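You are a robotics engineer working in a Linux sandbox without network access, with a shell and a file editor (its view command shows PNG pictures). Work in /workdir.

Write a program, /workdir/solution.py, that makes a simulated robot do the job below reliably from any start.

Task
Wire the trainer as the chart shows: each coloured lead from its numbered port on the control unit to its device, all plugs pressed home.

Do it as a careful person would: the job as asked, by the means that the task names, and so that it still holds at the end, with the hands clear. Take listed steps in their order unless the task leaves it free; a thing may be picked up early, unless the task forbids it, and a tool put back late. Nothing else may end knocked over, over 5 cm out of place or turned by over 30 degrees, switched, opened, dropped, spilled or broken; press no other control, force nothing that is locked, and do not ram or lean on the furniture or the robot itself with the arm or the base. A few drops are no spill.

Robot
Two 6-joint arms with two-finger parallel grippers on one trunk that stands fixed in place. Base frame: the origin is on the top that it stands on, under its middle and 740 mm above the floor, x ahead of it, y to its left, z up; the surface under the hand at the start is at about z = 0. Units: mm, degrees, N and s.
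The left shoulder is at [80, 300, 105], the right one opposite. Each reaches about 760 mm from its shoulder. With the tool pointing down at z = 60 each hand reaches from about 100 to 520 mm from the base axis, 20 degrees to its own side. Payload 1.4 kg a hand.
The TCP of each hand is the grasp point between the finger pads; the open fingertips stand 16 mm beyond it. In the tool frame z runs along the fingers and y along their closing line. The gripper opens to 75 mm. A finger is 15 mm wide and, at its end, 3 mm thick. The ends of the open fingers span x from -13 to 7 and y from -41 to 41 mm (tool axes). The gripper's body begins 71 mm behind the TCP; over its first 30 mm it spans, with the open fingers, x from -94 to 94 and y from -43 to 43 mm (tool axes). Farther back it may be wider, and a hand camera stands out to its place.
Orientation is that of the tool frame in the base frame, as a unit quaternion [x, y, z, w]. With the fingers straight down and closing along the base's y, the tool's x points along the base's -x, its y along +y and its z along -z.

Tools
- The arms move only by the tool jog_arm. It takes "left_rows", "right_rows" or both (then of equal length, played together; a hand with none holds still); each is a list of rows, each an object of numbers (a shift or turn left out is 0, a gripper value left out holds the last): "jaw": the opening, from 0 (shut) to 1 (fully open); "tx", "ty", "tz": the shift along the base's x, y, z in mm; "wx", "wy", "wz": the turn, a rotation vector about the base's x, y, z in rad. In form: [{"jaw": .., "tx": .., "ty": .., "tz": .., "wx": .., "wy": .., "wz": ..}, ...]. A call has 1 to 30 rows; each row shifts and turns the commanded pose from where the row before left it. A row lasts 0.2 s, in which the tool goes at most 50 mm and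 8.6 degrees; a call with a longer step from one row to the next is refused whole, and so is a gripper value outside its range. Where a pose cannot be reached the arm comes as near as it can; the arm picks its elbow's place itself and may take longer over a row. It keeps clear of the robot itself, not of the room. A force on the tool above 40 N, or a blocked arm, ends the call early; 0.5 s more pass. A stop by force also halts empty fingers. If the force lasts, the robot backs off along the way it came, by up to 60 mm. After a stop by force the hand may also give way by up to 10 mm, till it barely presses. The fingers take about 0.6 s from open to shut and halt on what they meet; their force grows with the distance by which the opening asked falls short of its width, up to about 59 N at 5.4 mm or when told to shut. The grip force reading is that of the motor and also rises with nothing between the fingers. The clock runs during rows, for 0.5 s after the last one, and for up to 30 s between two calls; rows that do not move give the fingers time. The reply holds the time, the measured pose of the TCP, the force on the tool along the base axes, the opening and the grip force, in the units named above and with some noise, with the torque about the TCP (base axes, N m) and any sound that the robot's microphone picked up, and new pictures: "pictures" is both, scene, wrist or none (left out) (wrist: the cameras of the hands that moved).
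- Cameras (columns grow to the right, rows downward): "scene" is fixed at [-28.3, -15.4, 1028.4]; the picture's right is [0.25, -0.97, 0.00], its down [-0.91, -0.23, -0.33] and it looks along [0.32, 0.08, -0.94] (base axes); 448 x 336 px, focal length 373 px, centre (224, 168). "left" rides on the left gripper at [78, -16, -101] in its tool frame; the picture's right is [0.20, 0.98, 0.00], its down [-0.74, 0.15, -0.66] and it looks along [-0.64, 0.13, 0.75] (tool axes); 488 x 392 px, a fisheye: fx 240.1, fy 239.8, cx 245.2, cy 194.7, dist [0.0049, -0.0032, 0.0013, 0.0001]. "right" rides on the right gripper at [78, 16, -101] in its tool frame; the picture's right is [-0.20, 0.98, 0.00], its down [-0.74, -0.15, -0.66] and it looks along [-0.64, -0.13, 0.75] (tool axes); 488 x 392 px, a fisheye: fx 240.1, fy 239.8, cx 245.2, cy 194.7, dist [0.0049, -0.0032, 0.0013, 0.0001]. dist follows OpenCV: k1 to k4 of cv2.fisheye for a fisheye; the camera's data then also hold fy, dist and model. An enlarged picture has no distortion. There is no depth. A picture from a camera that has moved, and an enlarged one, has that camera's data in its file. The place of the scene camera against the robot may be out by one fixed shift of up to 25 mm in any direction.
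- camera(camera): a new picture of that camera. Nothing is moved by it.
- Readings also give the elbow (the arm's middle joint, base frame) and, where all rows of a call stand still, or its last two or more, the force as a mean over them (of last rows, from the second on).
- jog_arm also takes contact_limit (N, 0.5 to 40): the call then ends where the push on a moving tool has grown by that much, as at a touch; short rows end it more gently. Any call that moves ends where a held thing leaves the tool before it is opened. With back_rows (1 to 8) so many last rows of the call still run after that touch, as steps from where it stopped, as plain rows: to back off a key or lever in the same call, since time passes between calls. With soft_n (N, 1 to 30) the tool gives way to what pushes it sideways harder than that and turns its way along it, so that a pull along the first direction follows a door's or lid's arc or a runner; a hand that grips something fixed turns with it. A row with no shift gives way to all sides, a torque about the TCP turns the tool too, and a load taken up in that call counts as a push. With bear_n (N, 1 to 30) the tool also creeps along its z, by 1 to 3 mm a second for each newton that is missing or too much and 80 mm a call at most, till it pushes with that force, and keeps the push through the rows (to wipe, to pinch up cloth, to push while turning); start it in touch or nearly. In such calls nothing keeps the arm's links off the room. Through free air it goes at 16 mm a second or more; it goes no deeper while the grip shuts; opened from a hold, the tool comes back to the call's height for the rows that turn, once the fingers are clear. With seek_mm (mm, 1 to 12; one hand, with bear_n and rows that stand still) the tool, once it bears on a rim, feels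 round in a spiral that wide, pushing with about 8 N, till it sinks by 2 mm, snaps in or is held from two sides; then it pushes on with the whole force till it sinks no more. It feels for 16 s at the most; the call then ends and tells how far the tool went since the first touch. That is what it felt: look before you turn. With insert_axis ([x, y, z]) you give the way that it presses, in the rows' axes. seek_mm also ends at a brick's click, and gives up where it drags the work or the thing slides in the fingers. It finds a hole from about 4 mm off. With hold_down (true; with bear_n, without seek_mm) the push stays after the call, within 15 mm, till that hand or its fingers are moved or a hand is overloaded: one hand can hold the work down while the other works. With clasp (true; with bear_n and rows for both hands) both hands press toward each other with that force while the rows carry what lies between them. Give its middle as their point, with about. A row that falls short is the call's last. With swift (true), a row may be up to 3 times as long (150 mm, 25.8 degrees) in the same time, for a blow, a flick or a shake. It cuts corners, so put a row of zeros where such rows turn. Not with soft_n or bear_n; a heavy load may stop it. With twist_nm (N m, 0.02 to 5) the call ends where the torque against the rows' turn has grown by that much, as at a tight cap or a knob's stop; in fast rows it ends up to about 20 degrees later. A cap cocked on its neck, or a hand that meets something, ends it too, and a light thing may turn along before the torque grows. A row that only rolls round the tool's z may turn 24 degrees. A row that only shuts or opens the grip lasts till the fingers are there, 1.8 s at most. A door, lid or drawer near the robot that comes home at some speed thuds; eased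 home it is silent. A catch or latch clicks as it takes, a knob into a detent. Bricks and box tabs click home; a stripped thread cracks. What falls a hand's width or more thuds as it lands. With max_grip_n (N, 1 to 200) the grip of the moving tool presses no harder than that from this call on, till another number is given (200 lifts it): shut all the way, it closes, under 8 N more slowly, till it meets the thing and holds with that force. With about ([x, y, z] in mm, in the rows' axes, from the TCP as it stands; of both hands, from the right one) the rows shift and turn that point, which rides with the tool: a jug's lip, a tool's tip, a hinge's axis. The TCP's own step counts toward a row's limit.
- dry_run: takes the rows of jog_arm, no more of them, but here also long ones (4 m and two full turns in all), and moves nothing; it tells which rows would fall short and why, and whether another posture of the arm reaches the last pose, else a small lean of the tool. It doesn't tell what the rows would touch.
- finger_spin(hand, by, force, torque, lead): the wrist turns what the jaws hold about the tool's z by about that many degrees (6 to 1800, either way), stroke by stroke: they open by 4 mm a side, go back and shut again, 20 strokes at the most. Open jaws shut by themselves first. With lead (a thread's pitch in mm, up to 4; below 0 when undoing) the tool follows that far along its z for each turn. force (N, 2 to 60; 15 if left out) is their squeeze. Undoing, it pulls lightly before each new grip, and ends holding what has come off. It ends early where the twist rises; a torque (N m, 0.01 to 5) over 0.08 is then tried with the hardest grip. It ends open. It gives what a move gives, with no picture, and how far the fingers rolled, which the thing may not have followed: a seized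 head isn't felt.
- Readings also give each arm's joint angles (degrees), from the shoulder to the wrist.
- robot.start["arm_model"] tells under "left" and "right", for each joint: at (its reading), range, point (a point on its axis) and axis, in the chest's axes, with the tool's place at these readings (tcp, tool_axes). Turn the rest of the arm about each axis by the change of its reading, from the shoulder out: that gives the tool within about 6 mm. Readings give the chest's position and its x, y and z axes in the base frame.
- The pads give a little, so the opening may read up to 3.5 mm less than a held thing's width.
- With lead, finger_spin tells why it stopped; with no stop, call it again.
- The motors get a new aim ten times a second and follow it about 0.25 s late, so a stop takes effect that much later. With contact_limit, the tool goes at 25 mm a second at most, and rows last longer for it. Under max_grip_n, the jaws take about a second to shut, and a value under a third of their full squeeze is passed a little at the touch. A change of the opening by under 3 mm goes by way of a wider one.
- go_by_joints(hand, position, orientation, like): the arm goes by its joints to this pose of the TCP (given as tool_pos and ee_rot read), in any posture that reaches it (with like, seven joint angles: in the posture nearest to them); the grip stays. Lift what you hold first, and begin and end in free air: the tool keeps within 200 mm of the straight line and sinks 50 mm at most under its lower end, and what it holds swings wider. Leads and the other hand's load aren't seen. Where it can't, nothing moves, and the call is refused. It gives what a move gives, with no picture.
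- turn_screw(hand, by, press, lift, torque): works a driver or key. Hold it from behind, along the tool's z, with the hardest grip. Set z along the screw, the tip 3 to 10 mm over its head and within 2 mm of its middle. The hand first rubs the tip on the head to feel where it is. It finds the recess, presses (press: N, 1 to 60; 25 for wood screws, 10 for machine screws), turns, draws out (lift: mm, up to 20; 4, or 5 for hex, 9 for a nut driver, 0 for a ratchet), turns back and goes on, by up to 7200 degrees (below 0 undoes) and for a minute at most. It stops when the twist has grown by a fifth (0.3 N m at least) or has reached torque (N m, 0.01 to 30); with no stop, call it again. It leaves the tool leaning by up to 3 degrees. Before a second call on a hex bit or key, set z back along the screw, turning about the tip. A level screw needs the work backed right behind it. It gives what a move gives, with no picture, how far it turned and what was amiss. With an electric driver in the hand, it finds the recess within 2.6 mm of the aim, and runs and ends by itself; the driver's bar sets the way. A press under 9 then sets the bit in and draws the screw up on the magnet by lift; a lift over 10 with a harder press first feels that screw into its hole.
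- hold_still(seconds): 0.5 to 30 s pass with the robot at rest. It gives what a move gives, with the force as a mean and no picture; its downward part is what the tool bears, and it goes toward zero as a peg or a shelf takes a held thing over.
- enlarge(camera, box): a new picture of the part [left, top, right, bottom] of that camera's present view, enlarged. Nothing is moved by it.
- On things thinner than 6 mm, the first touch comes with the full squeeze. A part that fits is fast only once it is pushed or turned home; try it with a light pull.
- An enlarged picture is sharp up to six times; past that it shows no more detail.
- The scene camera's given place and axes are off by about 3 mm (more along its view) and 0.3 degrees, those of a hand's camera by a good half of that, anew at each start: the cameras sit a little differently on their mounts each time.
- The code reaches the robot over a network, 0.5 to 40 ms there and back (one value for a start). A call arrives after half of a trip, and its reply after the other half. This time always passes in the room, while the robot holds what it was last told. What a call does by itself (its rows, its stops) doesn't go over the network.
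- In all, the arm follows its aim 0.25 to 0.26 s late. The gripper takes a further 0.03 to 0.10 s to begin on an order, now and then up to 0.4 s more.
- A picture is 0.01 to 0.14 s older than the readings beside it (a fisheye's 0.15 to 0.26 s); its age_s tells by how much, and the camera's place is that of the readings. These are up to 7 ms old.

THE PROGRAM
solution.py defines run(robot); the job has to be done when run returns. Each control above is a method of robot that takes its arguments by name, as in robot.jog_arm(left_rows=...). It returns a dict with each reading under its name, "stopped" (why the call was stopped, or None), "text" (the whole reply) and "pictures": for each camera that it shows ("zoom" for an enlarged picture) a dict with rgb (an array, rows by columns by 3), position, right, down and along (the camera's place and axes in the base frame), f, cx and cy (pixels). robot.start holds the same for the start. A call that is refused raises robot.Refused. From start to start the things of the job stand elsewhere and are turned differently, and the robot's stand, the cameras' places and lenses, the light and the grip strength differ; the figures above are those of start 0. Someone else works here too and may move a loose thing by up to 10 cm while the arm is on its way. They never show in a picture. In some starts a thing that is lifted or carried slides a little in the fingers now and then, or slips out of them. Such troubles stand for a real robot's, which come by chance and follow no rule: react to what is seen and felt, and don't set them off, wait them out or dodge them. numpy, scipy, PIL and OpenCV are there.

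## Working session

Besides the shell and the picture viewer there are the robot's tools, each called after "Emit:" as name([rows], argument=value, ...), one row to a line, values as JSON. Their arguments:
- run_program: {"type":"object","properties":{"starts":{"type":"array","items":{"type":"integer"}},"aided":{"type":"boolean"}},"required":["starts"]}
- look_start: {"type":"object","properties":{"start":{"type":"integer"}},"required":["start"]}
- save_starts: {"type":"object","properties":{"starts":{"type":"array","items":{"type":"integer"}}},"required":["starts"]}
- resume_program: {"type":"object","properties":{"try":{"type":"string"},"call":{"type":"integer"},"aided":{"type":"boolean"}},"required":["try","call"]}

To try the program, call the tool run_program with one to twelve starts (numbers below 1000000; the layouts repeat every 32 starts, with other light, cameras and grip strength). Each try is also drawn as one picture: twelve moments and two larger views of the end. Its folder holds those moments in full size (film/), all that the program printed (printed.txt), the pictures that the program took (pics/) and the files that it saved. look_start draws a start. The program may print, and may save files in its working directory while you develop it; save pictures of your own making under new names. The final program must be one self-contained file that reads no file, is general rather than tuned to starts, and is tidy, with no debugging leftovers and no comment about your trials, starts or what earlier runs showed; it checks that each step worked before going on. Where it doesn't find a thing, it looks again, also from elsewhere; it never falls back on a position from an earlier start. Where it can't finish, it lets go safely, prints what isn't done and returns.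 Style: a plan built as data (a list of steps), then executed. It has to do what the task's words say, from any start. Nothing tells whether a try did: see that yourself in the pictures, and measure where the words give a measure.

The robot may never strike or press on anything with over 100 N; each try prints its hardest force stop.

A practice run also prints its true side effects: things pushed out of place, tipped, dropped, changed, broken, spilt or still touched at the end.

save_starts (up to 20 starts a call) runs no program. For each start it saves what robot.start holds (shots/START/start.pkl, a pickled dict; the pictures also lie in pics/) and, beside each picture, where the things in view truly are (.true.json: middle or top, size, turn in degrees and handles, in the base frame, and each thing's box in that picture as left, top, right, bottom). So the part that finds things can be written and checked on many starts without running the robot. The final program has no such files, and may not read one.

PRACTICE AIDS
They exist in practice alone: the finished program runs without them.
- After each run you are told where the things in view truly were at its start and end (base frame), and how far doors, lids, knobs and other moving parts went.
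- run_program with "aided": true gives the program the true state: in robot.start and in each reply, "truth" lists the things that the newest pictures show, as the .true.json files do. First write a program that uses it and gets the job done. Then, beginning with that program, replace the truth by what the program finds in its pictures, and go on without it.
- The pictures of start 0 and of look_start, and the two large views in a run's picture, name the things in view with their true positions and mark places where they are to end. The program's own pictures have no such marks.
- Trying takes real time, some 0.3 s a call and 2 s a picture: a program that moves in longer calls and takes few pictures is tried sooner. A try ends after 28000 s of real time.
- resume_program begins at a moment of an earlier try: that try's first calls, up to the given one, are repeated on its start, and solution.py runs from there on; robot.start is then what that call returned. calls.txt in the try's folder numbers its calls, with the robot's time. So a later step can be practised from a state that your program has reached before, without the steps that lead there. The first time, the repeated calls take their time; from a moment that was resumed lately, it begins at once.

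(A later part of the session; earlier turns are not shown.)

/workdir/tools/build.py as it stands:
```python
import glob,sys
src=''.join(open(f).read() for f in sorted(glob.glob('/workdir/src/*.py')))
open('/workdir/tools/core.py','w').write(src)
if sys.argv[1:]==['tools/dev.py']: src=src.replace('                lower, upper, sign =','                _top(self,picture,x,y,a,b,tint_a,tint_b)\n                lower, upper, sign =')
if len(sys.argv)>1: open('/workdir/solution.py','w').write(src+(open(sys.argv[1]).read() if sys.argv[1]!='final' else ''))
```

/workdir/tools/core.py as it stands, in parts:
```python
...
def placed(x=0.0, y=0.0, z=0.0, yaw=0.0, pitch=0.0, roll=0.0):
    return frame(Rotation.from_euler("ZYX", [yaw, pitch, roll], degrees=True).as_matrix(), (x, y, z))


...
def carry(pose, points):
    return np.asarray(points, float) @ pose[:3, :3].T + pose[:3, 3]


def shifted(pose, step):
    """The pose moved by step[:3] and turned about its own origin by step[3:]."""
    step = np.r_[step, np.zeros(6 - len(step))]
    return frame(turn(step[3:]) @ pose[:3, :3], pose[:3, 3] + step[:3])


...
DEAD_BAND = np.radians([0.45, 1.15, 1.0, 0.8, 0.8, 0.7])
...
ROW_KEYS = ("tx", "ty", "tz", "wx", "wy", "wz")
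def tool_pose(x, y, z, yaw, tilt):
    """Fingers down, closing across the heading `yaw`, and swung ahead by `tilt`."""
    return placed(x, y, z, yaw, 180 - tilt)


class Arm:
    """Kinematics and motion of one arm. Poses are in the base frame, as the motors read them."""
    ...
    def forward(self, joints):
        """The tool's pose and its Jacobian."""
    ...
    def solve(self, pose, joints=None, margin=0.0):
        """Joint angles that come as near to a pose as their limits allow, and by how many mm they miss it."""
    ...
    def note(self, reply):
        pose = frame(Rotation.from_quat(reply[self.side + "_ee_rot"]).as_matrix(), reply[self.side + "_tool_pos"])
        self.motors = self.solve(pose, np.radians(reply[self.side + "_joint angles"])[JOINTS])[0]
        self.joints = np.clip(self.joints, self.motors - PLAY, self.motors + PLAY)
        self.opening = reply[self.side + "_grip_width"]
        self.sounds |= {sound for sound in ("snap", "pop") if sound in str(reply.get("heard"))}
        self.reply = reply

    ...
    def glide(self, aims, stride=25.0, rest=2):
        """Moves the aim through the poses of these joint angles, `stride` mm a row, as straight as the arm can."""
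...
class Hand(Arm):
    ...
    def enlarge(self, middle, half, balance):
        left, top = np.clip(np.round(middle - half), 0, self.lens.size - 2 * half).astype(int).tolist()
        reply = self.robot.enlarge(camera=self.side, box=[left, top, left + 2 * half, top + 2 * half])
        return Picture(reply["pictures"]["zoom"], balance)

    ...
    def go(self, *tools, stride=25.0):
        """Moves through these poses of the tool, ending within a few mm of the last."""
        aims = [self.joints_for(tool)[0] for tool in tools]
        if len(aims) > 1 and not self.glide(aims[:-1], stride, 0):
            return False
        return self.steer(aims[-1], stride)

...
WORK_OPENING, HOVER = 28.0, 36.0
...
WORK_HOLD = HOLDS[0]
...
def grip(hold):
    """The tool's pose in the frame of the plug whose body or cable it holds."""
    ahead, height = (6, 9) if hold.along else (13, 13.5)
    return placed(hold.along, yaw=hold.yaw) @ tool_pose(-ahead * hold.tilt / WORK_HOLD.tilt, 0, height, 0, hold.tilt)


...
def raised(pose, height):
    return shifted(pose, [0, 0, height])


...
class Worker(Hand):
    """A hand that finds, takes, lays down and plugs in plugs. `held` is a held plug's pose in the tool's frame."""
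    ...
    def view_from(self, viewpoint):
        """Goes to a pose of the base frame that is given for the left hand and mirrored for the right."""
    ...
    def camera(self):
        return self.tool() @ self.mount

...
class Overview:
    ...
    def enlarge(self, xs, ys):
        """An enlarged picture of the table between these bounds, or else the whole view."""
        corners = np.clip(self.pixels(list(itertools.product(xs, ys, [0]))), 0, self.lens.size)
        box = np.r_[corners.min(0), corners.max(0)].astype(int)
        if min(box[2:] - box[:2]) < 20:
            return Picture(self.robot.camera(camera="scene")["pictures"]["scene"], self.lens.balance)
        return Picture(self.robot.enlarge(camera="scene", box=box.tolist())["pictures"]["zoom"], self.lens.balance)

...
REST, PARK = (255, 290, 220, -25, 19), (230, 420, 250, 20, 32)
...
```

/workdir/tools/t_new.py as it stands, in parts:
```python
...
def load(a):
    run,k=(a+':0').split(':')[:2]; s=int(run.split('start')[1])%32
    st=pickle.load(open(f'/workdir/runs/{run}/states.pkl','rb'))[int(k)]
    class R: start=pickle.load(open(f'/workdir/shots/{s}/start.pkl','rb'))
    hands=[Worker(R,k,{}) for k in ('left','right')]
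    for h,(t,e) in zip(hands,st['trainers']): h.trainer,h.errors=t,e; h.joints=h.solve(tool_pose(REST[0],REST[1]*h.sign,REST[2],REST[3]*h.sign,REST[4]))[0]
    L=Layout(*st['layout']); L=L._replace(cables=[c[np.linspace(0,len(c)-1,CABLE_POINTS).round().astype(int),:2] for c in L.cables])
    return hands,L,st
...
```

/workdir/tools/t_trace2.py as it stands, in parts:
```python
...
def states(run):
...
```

View /workdir/runs/046_start100/film.png

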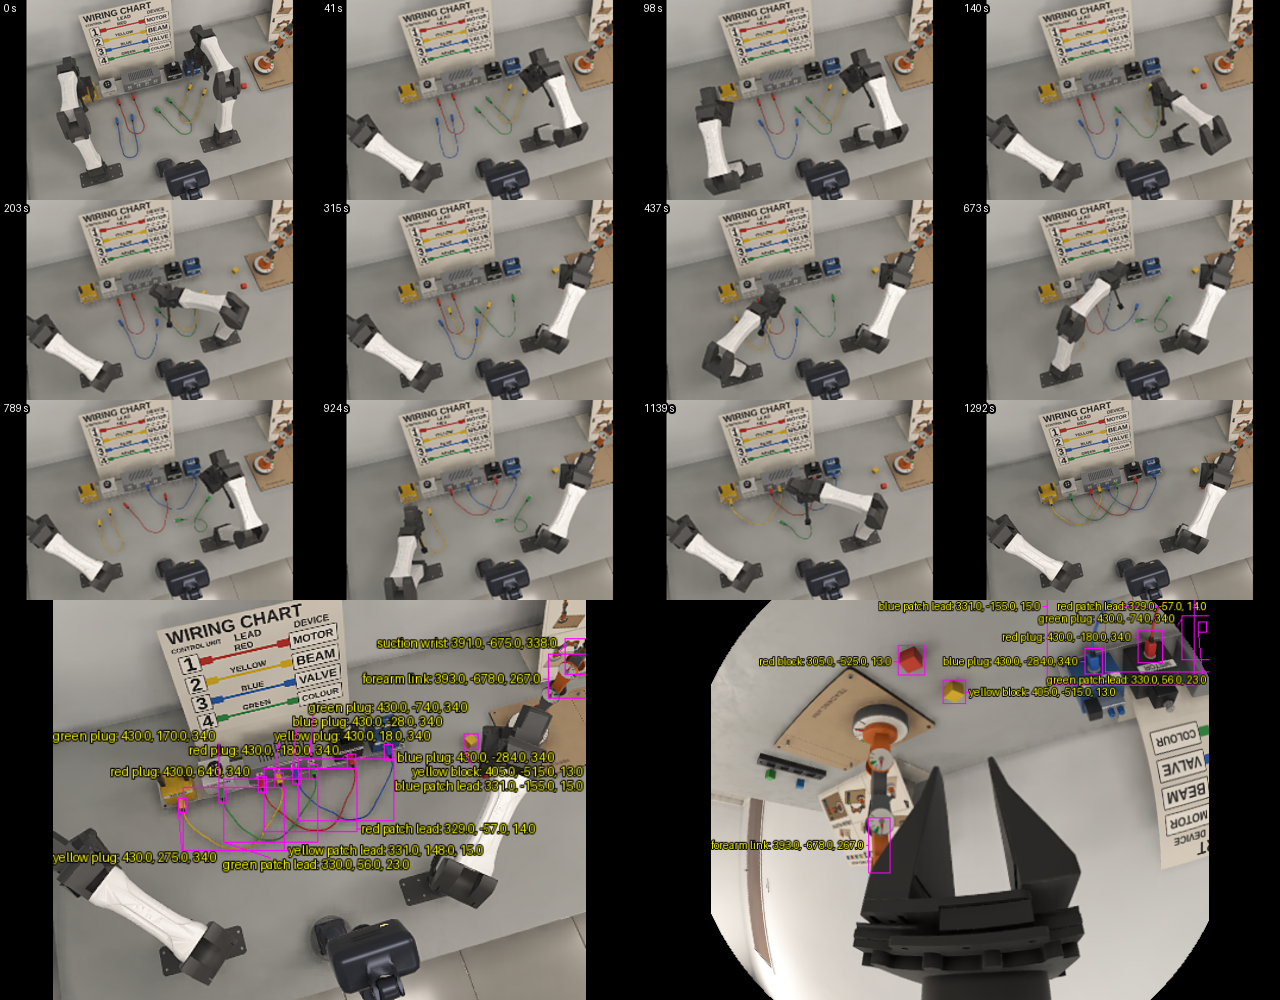

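```bash
cd /workdir; grep -n -E "^ *(45[89]|46[0-4])\b" runs/046_start99/calls.txt | cut -c1-900; sed -n 130,150p runs/046_start99/log.txt | cut -c1-300; cat src/c_arm.py
```

```text
458:458 507.1 s enlarge
459:459 507.2 s enlarge
460:460 507.3 s enlarge
461:461 511.9 s jog_arm
462:462 513.7 s jog_arm
463:463 515.6 s jog_arm
464:464 517.8 s jog_arm
STEP 9 L:br(-205,20,0) call 460 pic 251 t 507 real 929
   STOP 462 stopped in row 7 (left hand): the force on the tool passed its limit at 40 N (the readings are from after the stop); the commanded pose is now the mea
  TROUBLE 462 the left arm was stopped: stopped in row 7 (left hand): the force on the tool passed its limit at 40 N (the readings are from after the stop); the commanded pose is now the measured one
  survey 475 yl(-65.9,-219.8,7.1|-13) yr(-84.5,-297.7,7.1|-14) bl(-125.3,308.3,6.7|-18) br(-150.9,232.2,7.1|-18) | in 1:9.6 MOTOR:9.6 COLOUR:9.6 4:9.6
  layers 
  cost 16.4
PLAN L:br(-205,80,0) R:yl(-80,0,0) R:yr(-155,-160,0) L:yl(-105,100,0) R:y2 L:yBE L:br(-205,20,0) L:bl(-80,120,0) L:br(-80,-100,0) L:b3 R:bVA
STEP 10 L:br(-205,80,0) call 475 pic 260 t 525 real 953
    out 481 l blue (-150.9,232.2,7.1|-18) -> (-151.3,232.3,7.3|-18) 0.91
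    grasp 481 pic 264 (-163.5,236.3,21.1|162)
    jaws 485 0 13.8 (-163.8,236.5,20.4|162)
    held 490 tip [-138.3  234.3   41.7] ypr [-18.5   0.6   0.4] in hand [-4.1 -0.2 17.8] -0.5 sh 0.86 w 13.8 F347/0.90
    jaws 501 28.0 27.9 (-228.6,89.3,18.7|178)
    out 512 l blue (-177.0,266.0,7.5|20) -> (-176.7,266.2,6.6|16) 0.98
    out 513 l blue (-208.0,85.0,7.5|-20) -> (-208.1,84.2,6.8|-16) 0.99
  survey 518 yl(-65.9,-219.8,7.1|-13) yr(-84.5,-297.7,7.1|-14) bl(-176.7,266.2,6.6|16) br(-208.1,84.2,6.8|-16) | in 1:9.6 MOTOR:9.6 COLOUR:9.6 4:9.6
  layers 
  cost 14.8
PLAN R:yl(-80,0,0) R:yr(-155,-160,0) L:yl(-105,100,0) R:y2 L:yBE L:bl(-130,280,0)(-42, 0, 0) L:br(-205,20,0) L:bl(-80,120,0) L:br(-80,-100,0) L:b3 R:bVA
STEP 11 R:yl(-80,0,0) call 518 pic 281 t 572 real 1025
    out 524 r yellow (-65.9,-219.8,7.1|-13) -> (-67.0,-220.1,7.7|-13) 0.95


# ---------------------------------------------------------------- the arms

JOINTS = [0, 1, 3, 4, 5, 6]
DEAD_BAND = np.radians([0.45, 1.15, 1.0, 0.8, 0.8, 0.7])
PLAY = np.radians([0.18, 0.1, 0.1, 0.09, 0.1, 0.06])
STIFFNESS = 1000 * np.array([80, 80, 80, 10, 10, 10.0])
LIMIT_MARGIN = np.radians(1.5)
FULL_OPENING = 75.0
FOOT_X, FOOT_YS, TRUNK_X, FOOT_TOP, FOOT_RADIUS = 23.0, (275.0, 325.0), -57.0, 63.0, 109.0
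ROW_KEYS = ("tx", "ty", "tz", "wx", "wy", "wz")


def tool_pose(x, y, z, yaw, tilt):
    """Fingers down, closing across the heading `yaw`, and swung ahead by `tilt`."""
    return placed(x, y, z, yaw, 180 - tilt)


class Arm:
    """Kinematics and motion of one arm. Poses are in the base frame, as the motors read them."""

    def __init__(self, robot, side):
        self.robot, self.side, self.sign = robot, side, 1 if side == "left" else -1
        model, chest = robot.start["arm_model"][side], np.array(robot.start["chest position"])
        self.zero = np.radians(model["at"])[JOINTS]
        self.limits = np.radians(model["range"])[JOINTS]
        self.pivots = np.array(model["point"])[JOINTS] + chest
        self.axes = unit(np.array(model["axis"])[JOINTS])
        self.home = frame(Rotation.from_matrix(np.array(model["tool_axes"]).T).as_matrix(), model["tcp"] + chest)
        self.mount = inverse(self.home) @ Picture(robot.start["pictures"][side]).reading
        self.joints, self.sounds, self.astray, self.foot_radius = self.zero, set(), False, FOOT_RADIUS
        self.note(robot.start)
        self.aim = self.motors
        self.lead = np.array([-DEAD_BAND, DEAD_BAND])

    def forward(self, joints):
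        """The tool's pose and its Jacobian."""
        link, pivots, axes = np.eye(4), [], []
        for pivot, axis, angle in zip(self.pivots, self.axes, joints - self.zero):
            pivots.append(carry(link, pivot))
            axes.append(link[:3, :3] @ axis)
            rotation = turn(axis * angle)
            link = link @ frame(rotation, pivot - rotation @ pivot)
        pose = link @ self.home
        return pose, np.r_[np.cross(axes, pose[:3, 3] - pivots).T, np.transpose(axes)]

    def solve(self, pose, joints=None, margin=0.0):
        """Joint angles that come as near to a pose as their limits allow, and by how many mm they miss it."""
        low, high = (self.limits + (margin, -margin)).T
        joints = np.clip(self.zero if joints is None else joints, low, high)
        weights = np.array([1, 1, 1, 100, 100, 100.0])
        for _ in range(40):
            reached, slope = self.forward(joints)
            miss, slope = step_between(reached, pose) * weights, slope * weights[:, None]
            slope[:, np.where(slope.T @ miss < 0, joints <= low, joints >= high)] = 0
            change = np.linalg.solve(slope.T @ slope + 20 * np.eye(6), slope.T @ miss)
            if abs(change).max() < 3e-6:
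                break
            joints = np.clip(joints + change * min(1, 0.4 / abs(change).max()), low, high)
        return joints, np.linalg.norm(miss)

    def note(self, reply):
        pose = frame(Rotation.from_quat(reply[self.side + "_ee_rot"]).as_matrix(), reply[self.side + "_tool_pos"])
        self.motors = self.solve(pose, np.radians(reply[self.side + "_joint angles"])[JOINTS])[0]
        self.joints = np.clip(self.joints, self.motors - PLAY, self.motors + PLAY)
        self.opening = reply[self.side + "_grip_width"]
        self.sounds |= {sound for sound in ("snap", "pop") if sound in str(reply.get("heard"))}
        self.reply = reply

    def off_foot(self, pose, margin=0):
        """The shift that keeps the back of the hand's camera off the arms' feet and the trunk."""
        _, y, z = back = carry(pose, (114, -21 * self.sign, -94))
        cores = (FOOT_X, np.sign(y) * np.clip(abs(y), *FOOT_YS)), (TRUNK_X, 0)
        away = min((back - (*core, min(z, FOOT_TOP)) for core in cores), key=np.linalg.norm)
        return unit(away) * max(self.foot_radius + margin - np.linalg.norm(away), 0)

    def play(self, rows):
        """Plays rows. After one that falls short the aim is only roughly known, which `astray` tells.

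        If the robot's own body was in the way, the hand keeps farther from it from then on.
        """
        for first in range(0, len(rows), 30):
            self.note(self.robot.jog_arm(**{self.side + "_rows": rows[first:first + 30]}))
            short = "out of reach" in self.reply["text"]
            if short and "robot's body" in self.reply["text"]:
                self.foot_radius = min(self.foot_radius + 6, FOOT_RADIUS + 12)
            if self.reply["stopped"] or short:
                self.aim, self.astray = self.motors, short
                return False
        return True

    def glide(self, aims, stride=25.0, rest=2):
        """Moves the aim through the poses of these joint angles, `stride` mm a row, as straight as the arm can."""
        def divided(poses, length):
            for start, end in itertools.pairwise(poses):
                step = step_between(start, end)
                count = int(max(np.linalg.norm(step[:3]), 240 * np.linalg.norm(step[3:])) / length) + 1
                yield from (shifted(start, step * part / count) for part in range(1, count + 1))
        goals = [self.forward(aim)[0] for aim in [self.aim, *aims]]
        way = goals[:1]
        for pose in divided(goals, stride):
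            self.aim = self.solve(shifted(pose, self.off_foot(pose)), self.aim, LIMIT_MARGIN)[0]
            way.append(self.forward(self.aim)[0])
        steps = [step_between(a, b) for a, b in itertools.pairwise([way[0], *divided(way, 35.5)])]
        return self.play([dict(zip(ROW_KEYS, step.tolist())) for step in steps] + [{"tx": 0.0}] * rest)

    def swing(self, joints):
        """Goes to these joint angles through free air, by the robot's own way where the straight one fails."""
        if self.glide([joints], 35.0) and not self.astray and abs(self.aim - joints).max() < 0.1:
            return
        pose = self.forward(joints)[0]
        try:
            self.note(self.robot.go_by_joints(hand=self.side, position=pose[:3, 3].tolist(),
                                              orientation=Rotation.from_matrix(pose[:3, :3]).as_quat().tolist(),
                                              like=np.degrees(np.insert(joints, 2, 0)).tolist()))
        except self.robot.Refused as refusal:
            print(f"The {self.side} arm stays where it is: {refusal}")
        else:
            self.aim, self.astray = self.motors if self.reply["stopped"] else joints, False

    def led(self, joints, since):
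        """The aim that brings the joints from `since` to these angles against their friction."""
        share = np.clip((joints - since) / np.radians(0.4) + 0.5, 0, 1)
        return joints + self.lead[0] + share * (self.lead[1] - self.lead[0])

    def steer(self, joints, stride=25.0):
        """One move to these joint angles. Learns from it by how much the aim has to lead each joint."""
        before = self.joints
        if not self.glide([self.led(joints, before)], stride):
            return False
        lag = np.clip(self.aim - self.joints, -2.5 * DEAD_BAND, 2.5 * DEAD_BAND)
        for way, sign in enumerate((-1, 1)):
            self.lead[way] += 0.35 * (lag - self.lead[way]) * (sign * (self.joints - before) > np.radians(0.7))
        return True
```

```bash
cd /workdir; cat src/e_hand.py; ls runs/046_start99 runs/046_start99/film; grep -l "STOP" runs/04[1-6]_*/log.txt
```

```text
# ---------------------------------------------------------------- the hands

FINGER_SECTIONS = [((7, -11), 5, 19), ((10, -28), 9, -14), ((10, -48), 28, -54), ((10, -48), 28, -75)]
FINGER_END = np.array([(5.5, 0.1, 16), (-5.3, 0.1, 16), (5.5, 3, 16), (-5.3, 2.5, 16),
                       (5.5, 0.1, 0), (-19.8, 0.1, 0), (5.5, 5.9, 0), (-19.8, 4.5, 0)])


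class Hand(Arm):
    """An arm that keeps track of where its tool truly is in the trainer frame.

    A Kalman filter holds the trainer's pose in the base frame, each joint's offset and its sag under load.
    """

    def __init__(self, robot, side):
        super().__init__(robot, side)
        self.lens = Picture(robot.start["pictures"][side])
        self.trainer = self.errors = self.doubt = None
        self.seen_at, self.pictures = self.joints, []

    def offsets(self, joints, errors):
        pose, slope = self.forward(joints)
        weight = carry(pose, [-40, 0, -130]) - pose[:3, 3]
        load = (slope[2] + np.cross(slope[3:].T, weight)[:, 2]) / [400, 400, 300, 100, 100, 100]
        return errors[6:12] + errors[12:] * load

    def tool(self, joints=None, errors=None):
        joints, errors = self.joints if joints is None else joints, self.errors if errors is None else errors
        return inverse(shifted(self.trainer, errors[:6])) @ self.forward(joints + self.offsets(joints, errors))[0]

    def joints_for(self, tool):
        """The joint readings at which the tool truly has this pose, and by how many mm they miss it."""
        joints, miss = self.solve(shifted(self.trainer, self.errors[:6]) @ tool, self.joints)
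        return joints - self.offsets(joints - self.offsets(joints, self.errors), self.errors), miss

    def obstacles(self):
        """The corners of convex things that stand before the camera, in the tool's frame."""
        fingers = [[(x, side * (self.opening / 2 + y), z) for xs, thick, z in FINGER_SECTIONS[k:k + 2]
                    for x in xs for y in (-1.2, thick)] for side in (-1, 1) for k in range(3)]
        return fingers + [list(itertools.product((8, -90), (-48, 48), (-60, -130)))]

    def hidden(self):
        """A mask of what these obstacles hide."""
        mask = np.zeros(self.lens.grey.shape, np.float32)
        for corners in map(np.array, self.obstacles()):
            pixels = self.lens.project(carry(inverse(self.mount), (corners[:, None] + corners).reshape(-1, 3) / 2))
            cv2.fillConvexPoly(mask, cv2.convexHull(pixels.astype(np.int32)), 1)
        return mask

    def enlarge(self, middle, half, balance):
        left, top = np.clip(np.round(middle - half), 0, self.lens.size - 2 * half).astype(int).tolist()
        reply = self.robot.enlarge(camera=self.side, box=[left, top, left + 2 * half, top + 2 * half])
        return Picture(reply["pictures"]["zoom"], balance)

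    def shoot(self):
        self.note(self.robot.jog_arm(**{self.side + "_rows": [{"tx": 0.0}]}, pictures="wrist"))
        return Picture(self.reply["pictures"][self.side])

    def centre_camera(self):
        """Corrects the camera's place on the gripper by where it sees the fingertips against the table."""
        def edges(pose):
            fingers = [outline(pose, (FINGER_END + (0, self.opening / 2, 0)) * (1, side, 1), 0.5) for side in (-1, 1)]
            points, normals, tangents = map(np.vstack, zip(*fingers))
            return [part[points[:, 2] > 5] for part in (points, normals, tangents)]
        whole = self.shoot()
        picture = self.enlarge(whole.project(carry(inverse(self.mount), (0, 0, 12))), 42, whole.balance)
        dark = -cv2.GaussianBlur(np.minimum(picture.rgb.max(2), 120), (0, 0), 1.0)
        fits = [fit_outlines(picture, dark, edges, inverse(self.mount), [2, 2, 2, 0.3, 0.3, 0.3],
                             (5, 4, 2.5, 1.5, 1, 0.7), inverse(self.mount) @ placed(y=y)) for y in (-3, 0, 3)]
        seen, share = max(fits, key=lambda fit: fit[1])
        if share > 0.7:
            self.mount = inverse(seen)
        return share > 0.7

    def find_trainer(self):
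        """Searches the whole view for the trainer, and starts the filter anew if it is there."""
        whole = self.shoot()
        hidden = self.hidden()
        guesses = [placed(0, 0, SOCKET_Z, roll=roll) @ inverse(placed(x, 0, SOCKET_Z, yaw)) @ whole.reading
                   for x in range(380, 580, 20) for yaw in range(-12, 13, 4) for roll in (-4.5, -1.5, 1.5, 4.5)]
        loose = np.diag(np.r_[[20.0] * 3, np.radians([4] * 3)] ** 2)
        fits = [fit_face([whole], hidden, camera, loose, camera, (5, 4, 3, 2, 1.2, 0.7))
                for camera in match_face(whole, hidden, guesses, 200, 50)[:5]]
        camera, _, agreeing, share = max(fits, key=lambda fit: fit[2])
        if agreeing < 120 or share < 0.5:
            return False
        trainer = whole.reading @ inverse(camera)
        self.trainer, self.errors = placed(trainer[0, 3], trainer[1, 3], 0, yaw_of(trainer)), np.zeros(18)
        self.doubt = np.diag(np.r_[[20.0] * 3, np.radians([0.7, 0.7, 3] + [2] * 6 + [1.5] * 6)] ** 2)
        return self.look(start=camera)

    def look(self, start=None, focus=None):
        """Takes pictures and corrects the filter by them.

        They are enlarged round `focus`, a point of the tool's frame, and where most of the trainer's face shows.
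        """
        whole = self.shoot()
        hidden, expected = self.hidden(), self.tool() @ self.mount
        back = inverse(expected if start is None else start)
        pixels = whole.project(carry(back, FACE_POINTS))
        pixels = pixels[whole.shows(pixels) & (whole.sample(hidden, pixels[None])[0] == 0)]
        pixels = pixels[abs(pixels[:, 0] - whole.centre[0]) < 200]
        self.pictures = [whole]
        if focus is not None:
            self.pictures.append(self.enlarge(whole.project(carry(inverse(self.mount), focus)), 42, whole.balance))
        while len(self.pictures) < 3 and len(pixels) > 8:
            near = abs(pixels[:, None] - pixels).max(2) < 66
            group = near[near.sum(1).argmax()]
            self.pictures.append(self.enlarge((pixels[group].min(0) + pixels[group].max(0)) / 2, 70, whole.balance))
            pixels = pixels[~group]

        moved = np.minimum(abs(self.joints - self.seen_at), 0.3)
        self.doubt[6:12, 6:12] += np.diag(np.radians(0.08) ** 2 + np.radians(0.4) ** 2 * moved / 0.3)
        self.seen_at = self.joints
        slope = np.stack([step_between(expected, self.tool(errors=self.errors + d) @ self.mount) / 1e-4
                          for d in np.eye(len(self.errors)) * 1e-4], 1)
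        covariance = slope @ self.doubt @ slope.T
        fit = fit_face(self.pictures, hidden, expected, covariance, expected if start is None else start,
                       (4, 3, 2, 1.2, 0.7, 0.6))
        if fit[3] < 0.55:
            guesses = [shifted(expected, [x, 0, 0, roll, 0, yaw]) for x in (-10, 0, 10)
                       for roll in (-0.03, 0, 0.03) for yaw in (-0.03, 0, 0.03)]
            fit = max([fit] + [fit_face(self.pictures, hidden, expected, covariance, camera, (4, 3, 2, 1.2, 0.7, 0.6))
                               for camera in match_face(whole, hidden, guesses, 30, 24)[:2]], key=lambda f: f[2])
        camera, left, agreeing, share = fit
        if agreeing < 16 or share < 0.5:
            return False
        gain = self.doubt @ slope.T @ np.linalg.inv(covariance)
        for _ in range(2):
            self.errors = self.errors + gain @ step_between(self.tool() @ self.mount, camera)
        self.doubt -= gain @ (covariance - left) @ gain.T
        return True

    def go(self, *tools, stride=25.0):
        """Moves through these poses of the tool, ending within a few mm of the last."""
        aims = [self.joints_for(tool)[0] for tool in tools]
        if len(aims) > 1 and not self.glide(aims[:-1], stride, 0):
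            return False
        return self.steer(aims[-1], stride)

    def settle(self, tool, tolerance):
        """Adds to the aim what the joints still lack for this pose of the tool."""
        for _ in range(2):
            if np.linalg.norm(self.tool()[:3, 3] - tool[:3, 3]) > tolerance:
                self.glide([self.aim + self.joints_for(tool)[0] - self.joints], 6.0)
runs/046_start99:
calls.txt
crossings.png
film
film.png
log.txt
pics
printed.txt
solution.py
states.pkl
steps.png

runs/046_start99/film:
00_0s.png
01_42s.png
02_98s.png
03_140s.png
04_195s.png
05_273s.png
06_423s.png
07_583s.png
08_721s.png
09_846s.png
10_1042s.png
11_1175s.png
runs/045_start77/log.txt
runs/046_start99/log.txt
```

```bash
cd /workdir; grep STOP runs/045_start77/log.txt; cat > solution.py <<'E'
import numpy as np
def run(robot):
    print(robot.start['text'][:1500])
    r=robot.camera(camera='scene')
    r=robot.enlarge(camera='scene',box=[60,120,220,280])
    r=robot.camera(camera='left')
E
python3 - <<'E'
import json,glob
print(sorted(glob.glob('/workdir/runs/046_start99/pics/*'))[495:520])
E
```

```text
   STOP 857 stopped in row 3 (right hand): the held thing left the tool; the commanded pose is now the measured one
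['/workdir/runs/046_start99/pics/326_zoom.png', '/workdir/runs/046_start99/pics/327_zoom.json', '/workdir/runs/046_start99/pics/327_zoom.png', '/workdir/runs/046_start99/pics/328_zoom.json', '/workdir/runs/046_start99/pics/328_zoom.png', '/workdir/runs/046_start99/pics/337_right.json', '/workdir/runs/046_start99/pics/337_right.png', '/workdir/runs/046_start99/pics/338_zoom.json', '/workdir/runs/046_start99/pics/338_zoom.png', '/workdir/runs/046_start99/pics/339_zoom.json', '/workdir/runs/046_start99/pics/339_zoom.png', '/workdir/runs/046_start99/pics/346_right.json', '/workdir/runs/046_start99/pics/346_right.png', '/workdir/runs/046_start99/pics/347_zoom.json', '/workdir/runs/046_start99/pics/347_zoom.png', '/workdir/runs/046_start99/pics/348_zoom.json', '/workdir/runs/046_start99/pics/348_zoom.png', '/workdir/runs/046_start99/pics/352_right.json', '/workdir/runs/046_start99/pics/352_right.png', '/workdir/runs/046_start99/pics/353_zoom.json', '/workdir/runs/046_start99/pics/353_zoom.png', '/workdir/runs/046_start99/pics/354_zoom.json', '/workdir/runs/046_start99/pics/354_zoom.png', '/workdir/runs/046_start99/pics/357_right.json', '/workdir/runs/046_start99/pics/357_right.png']
```

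Emit:
resume_program(try="046_start99", call=462)

```text
start 99: the program ran to its end; ended at 514 s after 3 calls; force stops 1, the hardest at 40 N; side effects: none; picture: runs/047_start99/film.png
truly, at the start (base frame, mm): red patch lead middle [291.0, 166.0, 3.0]; red plug middle [415.0, 177.0, 8.0], turned -104.0 degrees; red plug middle [396.0, 99.0, 8.0], turned -104.0 degrees; yellow patch lead middle [254.0, -187.0, 3.0]; yellow plug middle [378.0, -175.0, 8.0], turned -103.0 degrees; yellow plug middle [359.0, -253.0, 8.0], turned -103.0 degrees; blue patch lead middle [194.0, 353.0, 3.0]; blue plug middle [318.0, 353.0, 8.0], turned -108.0 degrees; blue plug middle [293.0, 277.0, 8.0], turned -108.0 degrees; green patch lead middle [249.0, -30.0, 3.0]; green plug middle [361.0, 24.0, 8.0], turned -83.0 degrees; green plug middle [371.0, -56.0, 8.0], turned -83.0 degrees; yellow block middle [405.0, -465.0, 13.0], turned -69.0 degrees; red block middle [305.0, -475.0, 13.0], turned -99.0 degrees; wiring chart middle [625.0, 39.0, 188.0], turned -90.0 degrees; upper arm link middle [392.0, -627.0, 162.0], turned to 0.0 degrees (shut 0.0, open 90.0)
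truly, at the end (base frame, mm): red patch lead middle [329.0, -6.0, 14.0]; red plug middle [430.0, 114.0, 34.0], turned -90.0 degrees; red plug middle [430.0, -130.0, 34.0], turned -90.0 degrees; yellow patch lead middle [254.0, -187.0, 3.0]; yellow plug middle [378.0, -175.0, 8.0], turned -103.0 degrees; yellow plug middle [359.0, -253.0, 8.0], turned -103.0 degrees; blue patch lead middle [194.0, 353.0, 3.0]; blue plug middle [318.0, 353.0, 8.0], turned -108.0 degrees; blue plug middle [293.0, 277.0, 8.0], turned -108.0 degrees; green patch lead middle [328.0, 99.0, 16.0]; green plug middle [430.0, 220.0, 34.0], turned -90.0 degrees; green plug middle [430.0, -24.0, 34.0], turned -90.0 degrees; red block middle [305.0, -475.0, 13.0], turned -99.0 degrees; upper arm link middle [392.0, -627.0, 162.0], turned to 0.0 degrees (shut 0.0, open 90.0); yellow block middle [405.0, -465.0, 13.0], turned -69.0 degrees; arm turret middle [392.0, -627.0, 61.0], turned to -0.0 degrees (shut -30.0, open 90.0)
truly, parts that move: upper arm link turns from 0 (shut) to 90 (open) degrees: 0 at the start, 0 to 0 on the way, 0 at the end; arm turret turns from -30 (shut) to 90 (open) degrees: -0 at the start, -0 to -0 on the way, -0 at the end
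time_s: 513.7
left_tool_pos: [268.1, 281.7, 68.8]
left_ee_rot: [0.196, 0.948, -0.031, 0.249]
left_wrist_force: [0.4, -0.2, -1.4]
left_mean force: [10.22, 1.97, 17.31]
left_moment: [-0.03, 0.02, 0.01]
left_grip_width: 27.9
left_gripper_force: 0.2
left_joint angles: [2.7, -31.8, 0.0, 142.1, 41.5, 82.2, -18.7]
left_elbow: [-59.0, 306.1, 329.2]
right_tool_pos: [225.9, -419.7, 244.3]
right_ee_rot: [0.167, 0.951, -0.044, 0.257]
right_wrist_force: [-0.8, 0.1, -0.2]
right_mean force: [-0.07, 0.55, -0.76]
right_moment: [0.01, 0.03, -0.02]
right_grip_width: 27.9
right_gripper_force: 0.0
right_joint angles: [-40.4, -24.7, 0.0, 97.4, 78.7, 79.8, -17.8]
right_elbow: [-8.8, -241.0, 345.0]
left joints allow a turn about the tool's z of: [100.0, -150.0]
chest position: [-0.2, 0.0, 104.8]
chest axes: [[1.0, 0.0, 0.0], [0.0, 1.0, 0.0], [0.0, 0.0, 1.0]]
stops so far: 1, the hardest at 40 N
stopped in row 7 (left hand): the force on the tool passed its limit at 40 N (the readings are from after the stop); the commanded pose is now the measured one
```

```bash
cd /workdir; ls runs/047_start99 runs/047_start99/pics runs/047_start99/film | tail -30; python3 - <<'E'
import cv2,glob,numpy as np
fs=sorted(glob.glob('/workdir/runs/047_start99/pics/*.png'))[-3:]+sorted(glob.glob('/workdir/runs/047_start99/film/*.png'))[-1:]
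ims=[cv2.imread(f) for f in fs]; print(fs,[i.shape for i in ims])
ims=[cv2.resize(i,(int(i.shape[1]*440/i.shape[0]),440)) for i in ims]
cv2.imwrite('/workdir/view/a.png',np.hstack([ims[0],ims[1],ims[3]]))
E
```

```text
runs/047_start99:
calls.txt
film
film.png
pics
printed.txt
solution.py

runs/047_start99/film:
00_0s.png
01_30s.png
02_68s.png
03_93s.png
04_118s.png
05_147s.png
06_185s.png
07_234s.png
08_289s.png
09_360s.png
10_447s.png
11_514s.png

runs/047_start99/pics:
506_scene.json
506_scene.png
507_zoom.json
507_zoom.png
508_left.json
508_left.png
['/workdir/runs/047_start99/pics/506_scene.png', '/workdir/runs/047_start99/pics/507_zoom.png', '/workdir/runs/047_start99/pics/508_left.png', '/workdir/runs/047_start99/film/11_514s.png'] [(336, 448, 3), (336, 448, 3), (392, 488, 3), (400, 640, 3)]
```

View /workdir/view/a.png

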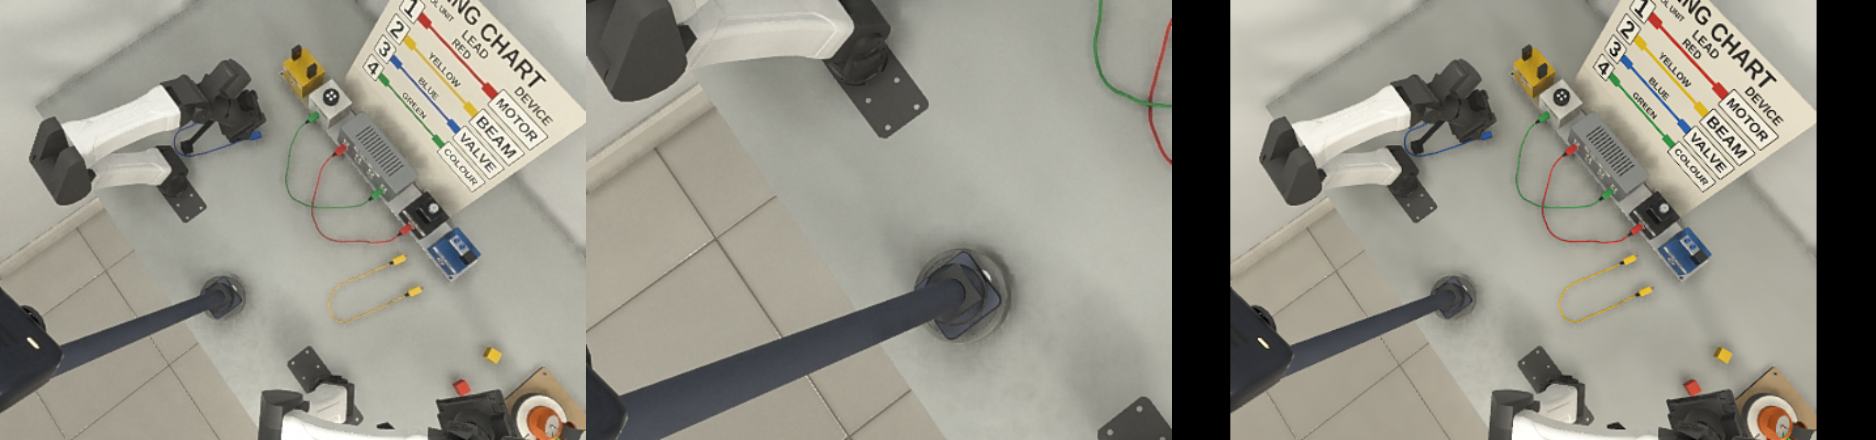

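```bash
cd /workdir; cat > tools/x_force.py <<'E'

import pickle
np.set_printoptions(precision=1,suppress=True,linewidth=200)
def run(robot):
    s0=pickle.loads(bytes.fromhex(S0))
    class R:
        start=s0; Refused=robot.Refused
        def __getattr__(s,n): return getattr(robot,n)
    a=Arm(R(),'left'); a.note(robot.start); a.aim=a.motors
    print('limits',np.degrees(a.limits).round().tolist())
    p=a.forward(a.motors)[0]
    print('back',carry(p,(114,-21,-94)),'cam',carry(p,(78,-16,-101)))
    robot.enlarge(camera='scene',box=[110,70,190,150])
    rest=a.solve(tool_pose(*REST))[0]
    for dx,dz,stride in [(0,-12,35),(0,-12,35),(0,-12,35),(0,-12,25),(0,-12,15),(20,-12,35),(20,-12,35),(40,-12,35),(0,20,35),(0,20,35),(0,50,35),(80,-12,35)]:
        a.glide([rest],25.0)
        j=a.solve(shifted(p,[dx,0,dz]),a.joints)[0]
        ok=a.glide([j],float(stride))
        r=a.reply
        print(dx,dz,stride,ok,r['left_tool_pos'],r.get('left_mean force'),r['left_wrist_force'],r['left_joint angles'],(r['stopped'] or '')[:90],'SHORT' if 'out of reach' in r['text'] else '')
        if (dx,dz,stride)==(0,-12,15): robot.enlarge(camera='scene',box=[110,70,190,150])
E
python3 - <<'E'
import pickle,numpy as np
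s=pickle.load(open('/workdir/shots/3/start.pkl','rb'))
s['pictures']={k:{**v,'rgb':np.zeros((8,8,3),np.uint8)} for k,v in s['pictures'].items()}
s.pop('truth',None)
open('/workdir/tools/x_tmp.py','w').write(f"\nS0='{pickle.dumps(s).hex()}'\n"+open('/workdir/tools/x_force.py').read())
E
python3 tools/build.py tools/x_tmp.py; python3 -c "
import sys; sys.path.insert(0,'/workdir'); import solution,pickle
s0=pickle.loads(bytes.fromhex(solution.S0))
class R: start=s0
a=solution.Arm(R,'left'); print(a.mount.round(1))"
```

```text
[[   0.2   -0.7   -0.6   77.5]
 [   1.     0.2    0.1  -15.1]
 [   0.    -0.7    0.8 -101.4]
 [   0.     0.     0.     1. ]]
```

Emit:
resume_program(try="046_start99", call=462)

```text
start 99: the program ran to its end; ended at 565 s after 26 calls; force stops 1, the hardest at 40 N; side effects: none; picture: runs/048_start99/film.png
truly, at the start (base frame, mm): red patch lead middle [291.0, 166.0, 3.0]; red plug middle [415.0, 177.0, 8.0], turned -104.0 degrees; red plug middle [396.0, 99.0, 8.0], turned -104.0 degrees; yellow patch lead middle [254.0, -187.0, 3.0]; yellow plug middle [378.0, -175.0, 8.0], turned -103.0 degrees; yellow plug middle [359.0, -253.0, 8.0], turned -103.0 degrees; blue patch lead middle [194.0, 353.0, 3.0]; blue plug middle [318.0, 353.0, 8.0], turned -108.0 degrees; blue plug middle [293.0, 277.0, 8.0], turned -108.0 degrees; green patch lead middle [249.0, -30.0, 3.0]; green plug middle [361.0, 24.0, 8.0], turned -83.0 degrees; green plug middle [371.0, -56.0, 8.0], turned -83.0 degrees; yellow block middle [405.0, -465.0, 13.0], turned -69.0 degrees; red block middle [305.0, -475.0, 13.0], turned -99.0 degrees; wiring chart middle [625.0, 39.0, 188.0], turned -90.0 degrees; upper arm link middle [392.0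, -627.0, 162.0], turned to 0.0 degrees (shut 0.0, open 90.0)
truly, at the end (base frame, mm): red patch lead middle [329.0, -6.0, 14.0]; red plug middle [430.0, 114.0, 34.0], turned -90.0 degrees; red plug middle [430.0, -130.0, 34.0], turned -90.0 degrees; yellow patch lead middle [254.0, -187.0, 3.0]; yellow plug middle [378.0, -175.0, 8.0], turned -103.0 degrees; yellow plug middle [359.0, -253.0, 8.0], turned -103.0 degrees; blue patch lead middle [194.0, 353.0, 3.0]; blue plug middle [318.0, 353.0, 8.0], turned -108.0 degrees; blue plug middle [293.0, 277.0, 8.0], turned -108.0 degrees; green patch lead middle [328.0, 99.0, 16.0]; green plug middle [430.0, 220.0, 34.0], turned -90.0 degrees; green plug middle [430.0, -24.0, 34.0], turned -90.0 degrees; red block middle [305.0, -475.0, 13.0], turned -99.0 degrees; forearm link middle [393.0, -628.0, 267.0], turned to -0.0 degrees (shut 0.0, open 90.0); upper arm link middle [392.0, -627.0, 162.0], turned to 0.0 degrees (shut 0.0, open 90.0); yellow block middle [405.0, -465.0, 13.0], turned -69.0 degrees
truly, parts that move: upper arm link turns from 0 (shut) to 90 (open) degrees: 0 at the start, 0 to 0 on the way, 0 at the end; forearm link turns from 0 (shut) to 90 (open) degrees: -0 at the start, -0 to -0 on the way, -0 at the end
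limits [[-148.0, 173.0], [-88.0, 118.0], [2.0, 175.0], [-88.0, 88.0], [2.0, 178.0], [-118.0, 118.0]]
back [125.6 317.7  94.9] cam [153.1 310.5 118.7]
0 -12 35 True [266.4, 285.1, 62.5] [2.14, 0.69, 2.87] [0.9, 0.5, 0.3] [2.3, -29.9, 0.0, 142.0, 41.8, 82.5, -20.2]  
0 -12 35 True [266.1, 285.6, 63.5] [1.88, 0.73, 3.05] [1.2, -0.2, -0.7] [2.3, -30.0, 0.0, 141.9, 42.0, 82.7, -20.0]  
0 -12 35 True [266.7, 285.2, 62.3] [2.21, 0.38, 2.75] [1.1, -0.1, 1.0] [2.4, -29.9, 0.0, 142.2, 41.6, 82.7, -20.2]  
0 -12 25 True [267.4, 285.1, 64.0] [1.05, 0.69, 2.33] [-0.4, -0.2, 1.5] [2.4, -30.2, 0.0, 142.0, 41.6, 82.7, -20.2]  
0 -12 15 True [267.2, 284.2, 64.1] [0.93, 0.64, 1.68] [0.6, 0.4, 0.5] [2.7, -30.2, 0.0, 141.9, 41.7, 82.7, -19.9]  
20 -12 35 True [280.7, 283.7, 62.5] [0.63, 0.67, -0.18] [1.7, 0.2, 0.7] [2.6, -25.9, 0.0, 140.1, 39.9, 82.7, -20.0]  
20 -12 35 True [283.3, 283.6, 64.0] [0.44, 0.36, 0.53] [1.1, -0.2, 0.1] [2.6, -25.6, 0.0, 139.6, 39.7, 82.7, -20.0]  
40 -12 35 True [301.7, 283.3, 64.7] [0.1, 0.75, 0.52] [0.5, -0.1, 1.0] [2.5, -21.2, 0.0, 137.0, 37.6, 82.7, -20.1]  
0 20 35 True [261.2, 283.5, 92.9] [0.66, 0.84, 0.13] [1.2, -0.4, 2.4] [2.9, -31.4, 0.0, 135.7, 50.0, 82.8, -19.7]  
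0 20 35 True [261.8, 284.0, 93.2] [0.51, 0.64, 0.36] [0.9, 1.3, 0.8] [2.9, -31.5, 0.0, 135.7, 49.8, 82.9, -20.0]  
0 50 35 True [262.4, 284.5, 124.0] [0.72, 0.36, 0.43] [0.3, 0.4, 0.6] [2.8, -30.8, 0.0, 128.4, 56.6, 82.8, -20.1]  
80 -12 35 True [343.4, 283.0, 65.8] [-0.04, 0.25, 0.53] [-0.2, -0.5, 0.3] [2.3, -11.3, 0.0, 129.9, 34.7, 82.7, -20.8]
```

```bash
cd /workdir; cat > tools/x_force.py <<'E'

import pickle
np.set_printoptions(precision=1,suppress=True,linewidth=200)
def run(robot):
    s0,st=pickle.loads(bytes.fromhex(S0))
    class R:
        start=s0; Refused=robot.Refused
        def __getattr__(s,n):
            def f(**k):
                R.rows=k.get('left_rows'); return getattr(robot,n)(**k)
            return f
    a=Worker(R(),'left',{}); a.note(robot.start); a.aim=a.motors; a.trainer,a.errors=st
    hover=raised(placed(-150.9,232.2,7.5,-18)@grip(WORK_HOLD),HOVER)
    for n,(dx,stride) in enumerate([(0,35),(0,35),(0,35),(-3,35),(-6,35),(-10,35),(3,35),(0,25),(-6,25),(-10,25),(-10,15)]):
        a.view_from(REST); a.view_from(PARK); a.view_from(REST)
        a.lead=np.array([-DEAD_BAND,DEAD_BAND])
        ok=a.go(shifted(hover,[dx,0,0]),stride=float(stride))
        r=a.reply
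        print(dx,stride,ok,len(R.rows),r['left_tool_pos'],r.get('left_mean force'),r['left_wrist_force'],r['left_joint angles'],(r['stopped'] or '')[:90],'SHORT' if 'out of reach' in r['text'] else '')
        if n in (0,5):
            for row in R.rows: print('   ',np.array([row.get(k,0) for k in ROW_KEYS])*[1,1,1,57,57,57])
            print('aim',a.forward(a.aim)[0][:3,3],np.degrees(a.aim))
E
python3 - <<'E'
import pickle,numpy as np
s=pickle.load(open('/workdir/shots/3/start.pkl','rb'))
s['pictures']={k:{**v,'rgb':np.zeros((8,8,3),np.uint8)} for k,v in s['pictures'].items()}
s.pop('truth',None)
st=pickle.load(open('/workdir/runs/046_start99/states.pkl','rb'))[8]['trainers'][0]
open('/workdir/tools/x_tmp.py','w').write(f"\nS0='{pickle.dumps((s,st)).hex()}'\n"+open('/workdir/tools/x_force.py').read())
E
python3 tools/build.py tools/x_tmp.py
```

```text
(no output)
```

Emit:
resume_program(try="046_start99", call=462)

```text
start 99: the program ran to its end; ended at 606 s after 45 calls; force stops 4, the hardest at 40 N; side effects: none; picture: runs/049_start99/film.png
truly, at the start (base frame, mm): red patch lead middle [291.0, 166.0, 3.0]; red plug middle [415.0, 177.0, 8.0], turned -104.0 degrees; red plug middle [396.0, 99.0, 8.0], turned -104.0 degrees; yellow patch lead middle [254.0, -187.0, 3.0]; yellow plug middle [378.0, -175.0, 8.0], turned -103.0 degrees; yellow plug middle [359.0, -253.0, 8.0], turned -103.0 degrees; blue patch lead middle [194.0, 353.0, 3.0]; blue plug middle [318.0, 353.0, 8.0], turned -108.0 degrees; blue plug middle [293.0, 277.0, 8.0], turned -108.0 degrees; green patch lead middle [249.0, -30.0, 3.0]; green plug middle [361.0, 24.0, 8.0], turned -83.0 degrees; green plug middle [371.0, -56.0, 8.0], turned -83.0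 degrees; yellow block middle [405.0, -465.0, 13.0], turned -69.0 degrees; red block middle [305.0, -475.0, 13.0], turned -99.0 degrees; wiring chart middle [625.0, 39.0, 188.0], turned -90.0 degrees; upper arm link middle [392.0, -627.0, 162.0], turned to 0.0 degrees (shut 0.0, open 90.0)
truly, at the end (base frame, mm): red patch lead middle [329.0, -6.0, 14.0]; red plug middle [430.0, 114.0, 34.0], turned -90.0 degrees; red plug middle [430.0, -130.0, 34.0], turned -90.0 degrees; yellow patch lead middle [254.0, -187.0, 3.0]; yellow plug middle [378.0, -175.0, 8.0], turned -103.0 degrees; yellow plug middle [359.0, -253.0, 8.0], turned -103.0 degrees; blue patch lead middle [194.0, 353.0, 3.0]; blue plug middle [318.0, 353.0, 8.0], turned -108.0 degrees; blue plug middle [293.0, 277.0, 8.0], turned -108.0 degrees; green patch lead middle [328.0, 99.0, 16.0]; green plug middle [430.0, 220.0, 34.0], turned -90.0 degrees; green plug middle [430.0, -24.0, 34.0], turned -90.0 degrees; red block middle [305.0, -475.0, 13.0], turned -99.0 degrees; forearm link middle [393.0, -628.0, 267.0], turned to -0.0 degrees (shut 0.0, open 90.0); upper arm link middle [392.0, -627.0, 162.0], turned to 0.0 degrees (shut 0.0, open 90.0); yellow block middle [405.0, -465.0, 13.0], turned -69.0 degrees
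truly, parts that move: upper arm link turns from 0 (shut) to 90 (open) degrees: 0 at the start, 0 to 0 on the way, 0 at the end; forearm link turns from 0 (shut) to 90 (open) degrees: -0 at the start, -0 to -0 on the way, -0 at the end
0 35 False 7 [262.6, 285.4, 70.8] [8.12, 1.09, 13.57] [1.2, -0.5, -2.2] [2.1, -31.3, 0.0, 140.8, 44.3, 82.4, -19.8] stopped in row 7 (left hand): the force on the tool passed its limit at 40 N (the readings 
    [  5.8  -2.3 -33.1  -0.6  -2.9   0.4]
    [  5.8  -2.3 -33.1  -0.6  -2.9   0.4]
    [  5.8  -2.3 -33.1  -0.6  -2.9   0.4]
    [  5.8  -2.3 -33.1  -0.6  -2.9   0.4]
    [  5.8  -2.3 -33.1  -0.6  -2.9   0.4]
    [0. 0. 0. 0. 0. 0.]
    [0. 0. 0. 0. 0. 0.]
aim [262.6 285.4  70.8] [  2.1 -31.3 140.8  44.3  82.4 -19.8]
0 35 True 7 [278.0, 285.6, 56.1] [1.59, 0.67, 2.15] [0.0, -0.1, 1.4] [2.0, -31.3, 0.0, 145.7, 34.8, 82.7, -19.5]  
0 35 True 7 [276.9, 283.6, 56.6] [1.92, 0.7, 2.15] [1.1, 0.7, 0.8] [2.5, -31.2, 0.0, 145.4, 35.5, 82.6, -19.2]  
-3 35 False 7 [260.7, 283.8, 73.9] [21.8, -0.24, 37.27] [0.4, 0.3, -0.5] [2.5, -31.8, 0.0, 140.4, 45.3, 82.5, -19.3] stopped in row 7 (left hand): the force on the tool passed its limit at 40 N (the readings 
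-6 35 False 7 [258.5, 286.0, 76.5] [15.49, 3.13, 29.81] [0.2, -0.6, -0.9] [1.9, -32.3, 0.0, 140.0, 46.3, 82.3, -20.0] stopped in row 7 (left hand): the force on the tool passed its limit at 40 N (the readings 
-10 35 False 7 [267.0, 284.2, 73.4] None [1.2, 0.8, 0.9] [2.7, -32.9, 0.0, 141.8, 42.4, 82.9, -19.7]  SHORT
    [  3.8  -1.7 -33.2  -0.5  -3.    0.5]
    [  3.8  -1.7 -33.2  -0.5  -3.    0.5]
    [  3.8  -1.7 -33.2  -0.5  -3.    0.5]
    [  3.8  -1.7 -33.2  -0.5  -3.    0.5]
    [  6.1  -1.7 -33.1  -0.5  -3.    0.5]
    [0. 0. 0. 0. 0. 0.]
    [0. 0. 0. 0. 0. 0.]
aim [267.  284.2  73.4] [  2.7 -32.9 141.7  42.5  82.8 -19.8]
3 35 True 7 [285.5, 282.5, 54.2] [1.19, 0.84, 0.71] [0.0, 1.5, 0.5] [2.5, -30.4, 0.0, 146.2, 32.0, 82.6, -18.4]  
0 25 True 9 [283.4, 283.0, 54.7] [0.96, 0.44, 0.36] [1.0, 0.5, 1.3] [2.4, -31.0, 0.0, 146.4, 32.5, 82.6, -18.8]  
-6 25 True 9 [282.8, 284.0, 56.3] [0.63, 0.61, 0.7] [0.3, 0.6, 0.7] [2.0, -31.8, 0.0, 146.5, 32.7, 82.4, -18.9]  
-10 25 True 9 [283.0, 283.7, 57.6] [0.33, 0.69, 0.76] [0.5, 0.6, 0.3] [2.3, -32.2, 0.0, 146.5, 32.7, 82.5, -19.0]  
-10 15 True 14 [283.0, 283.9, 57.2] [0.44, 0.48, 0.71] [0.9, -0.2, 0.9] [2.2, -32.0, 0.0, 146.4, 32.7, 82.5, -19.0]
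```

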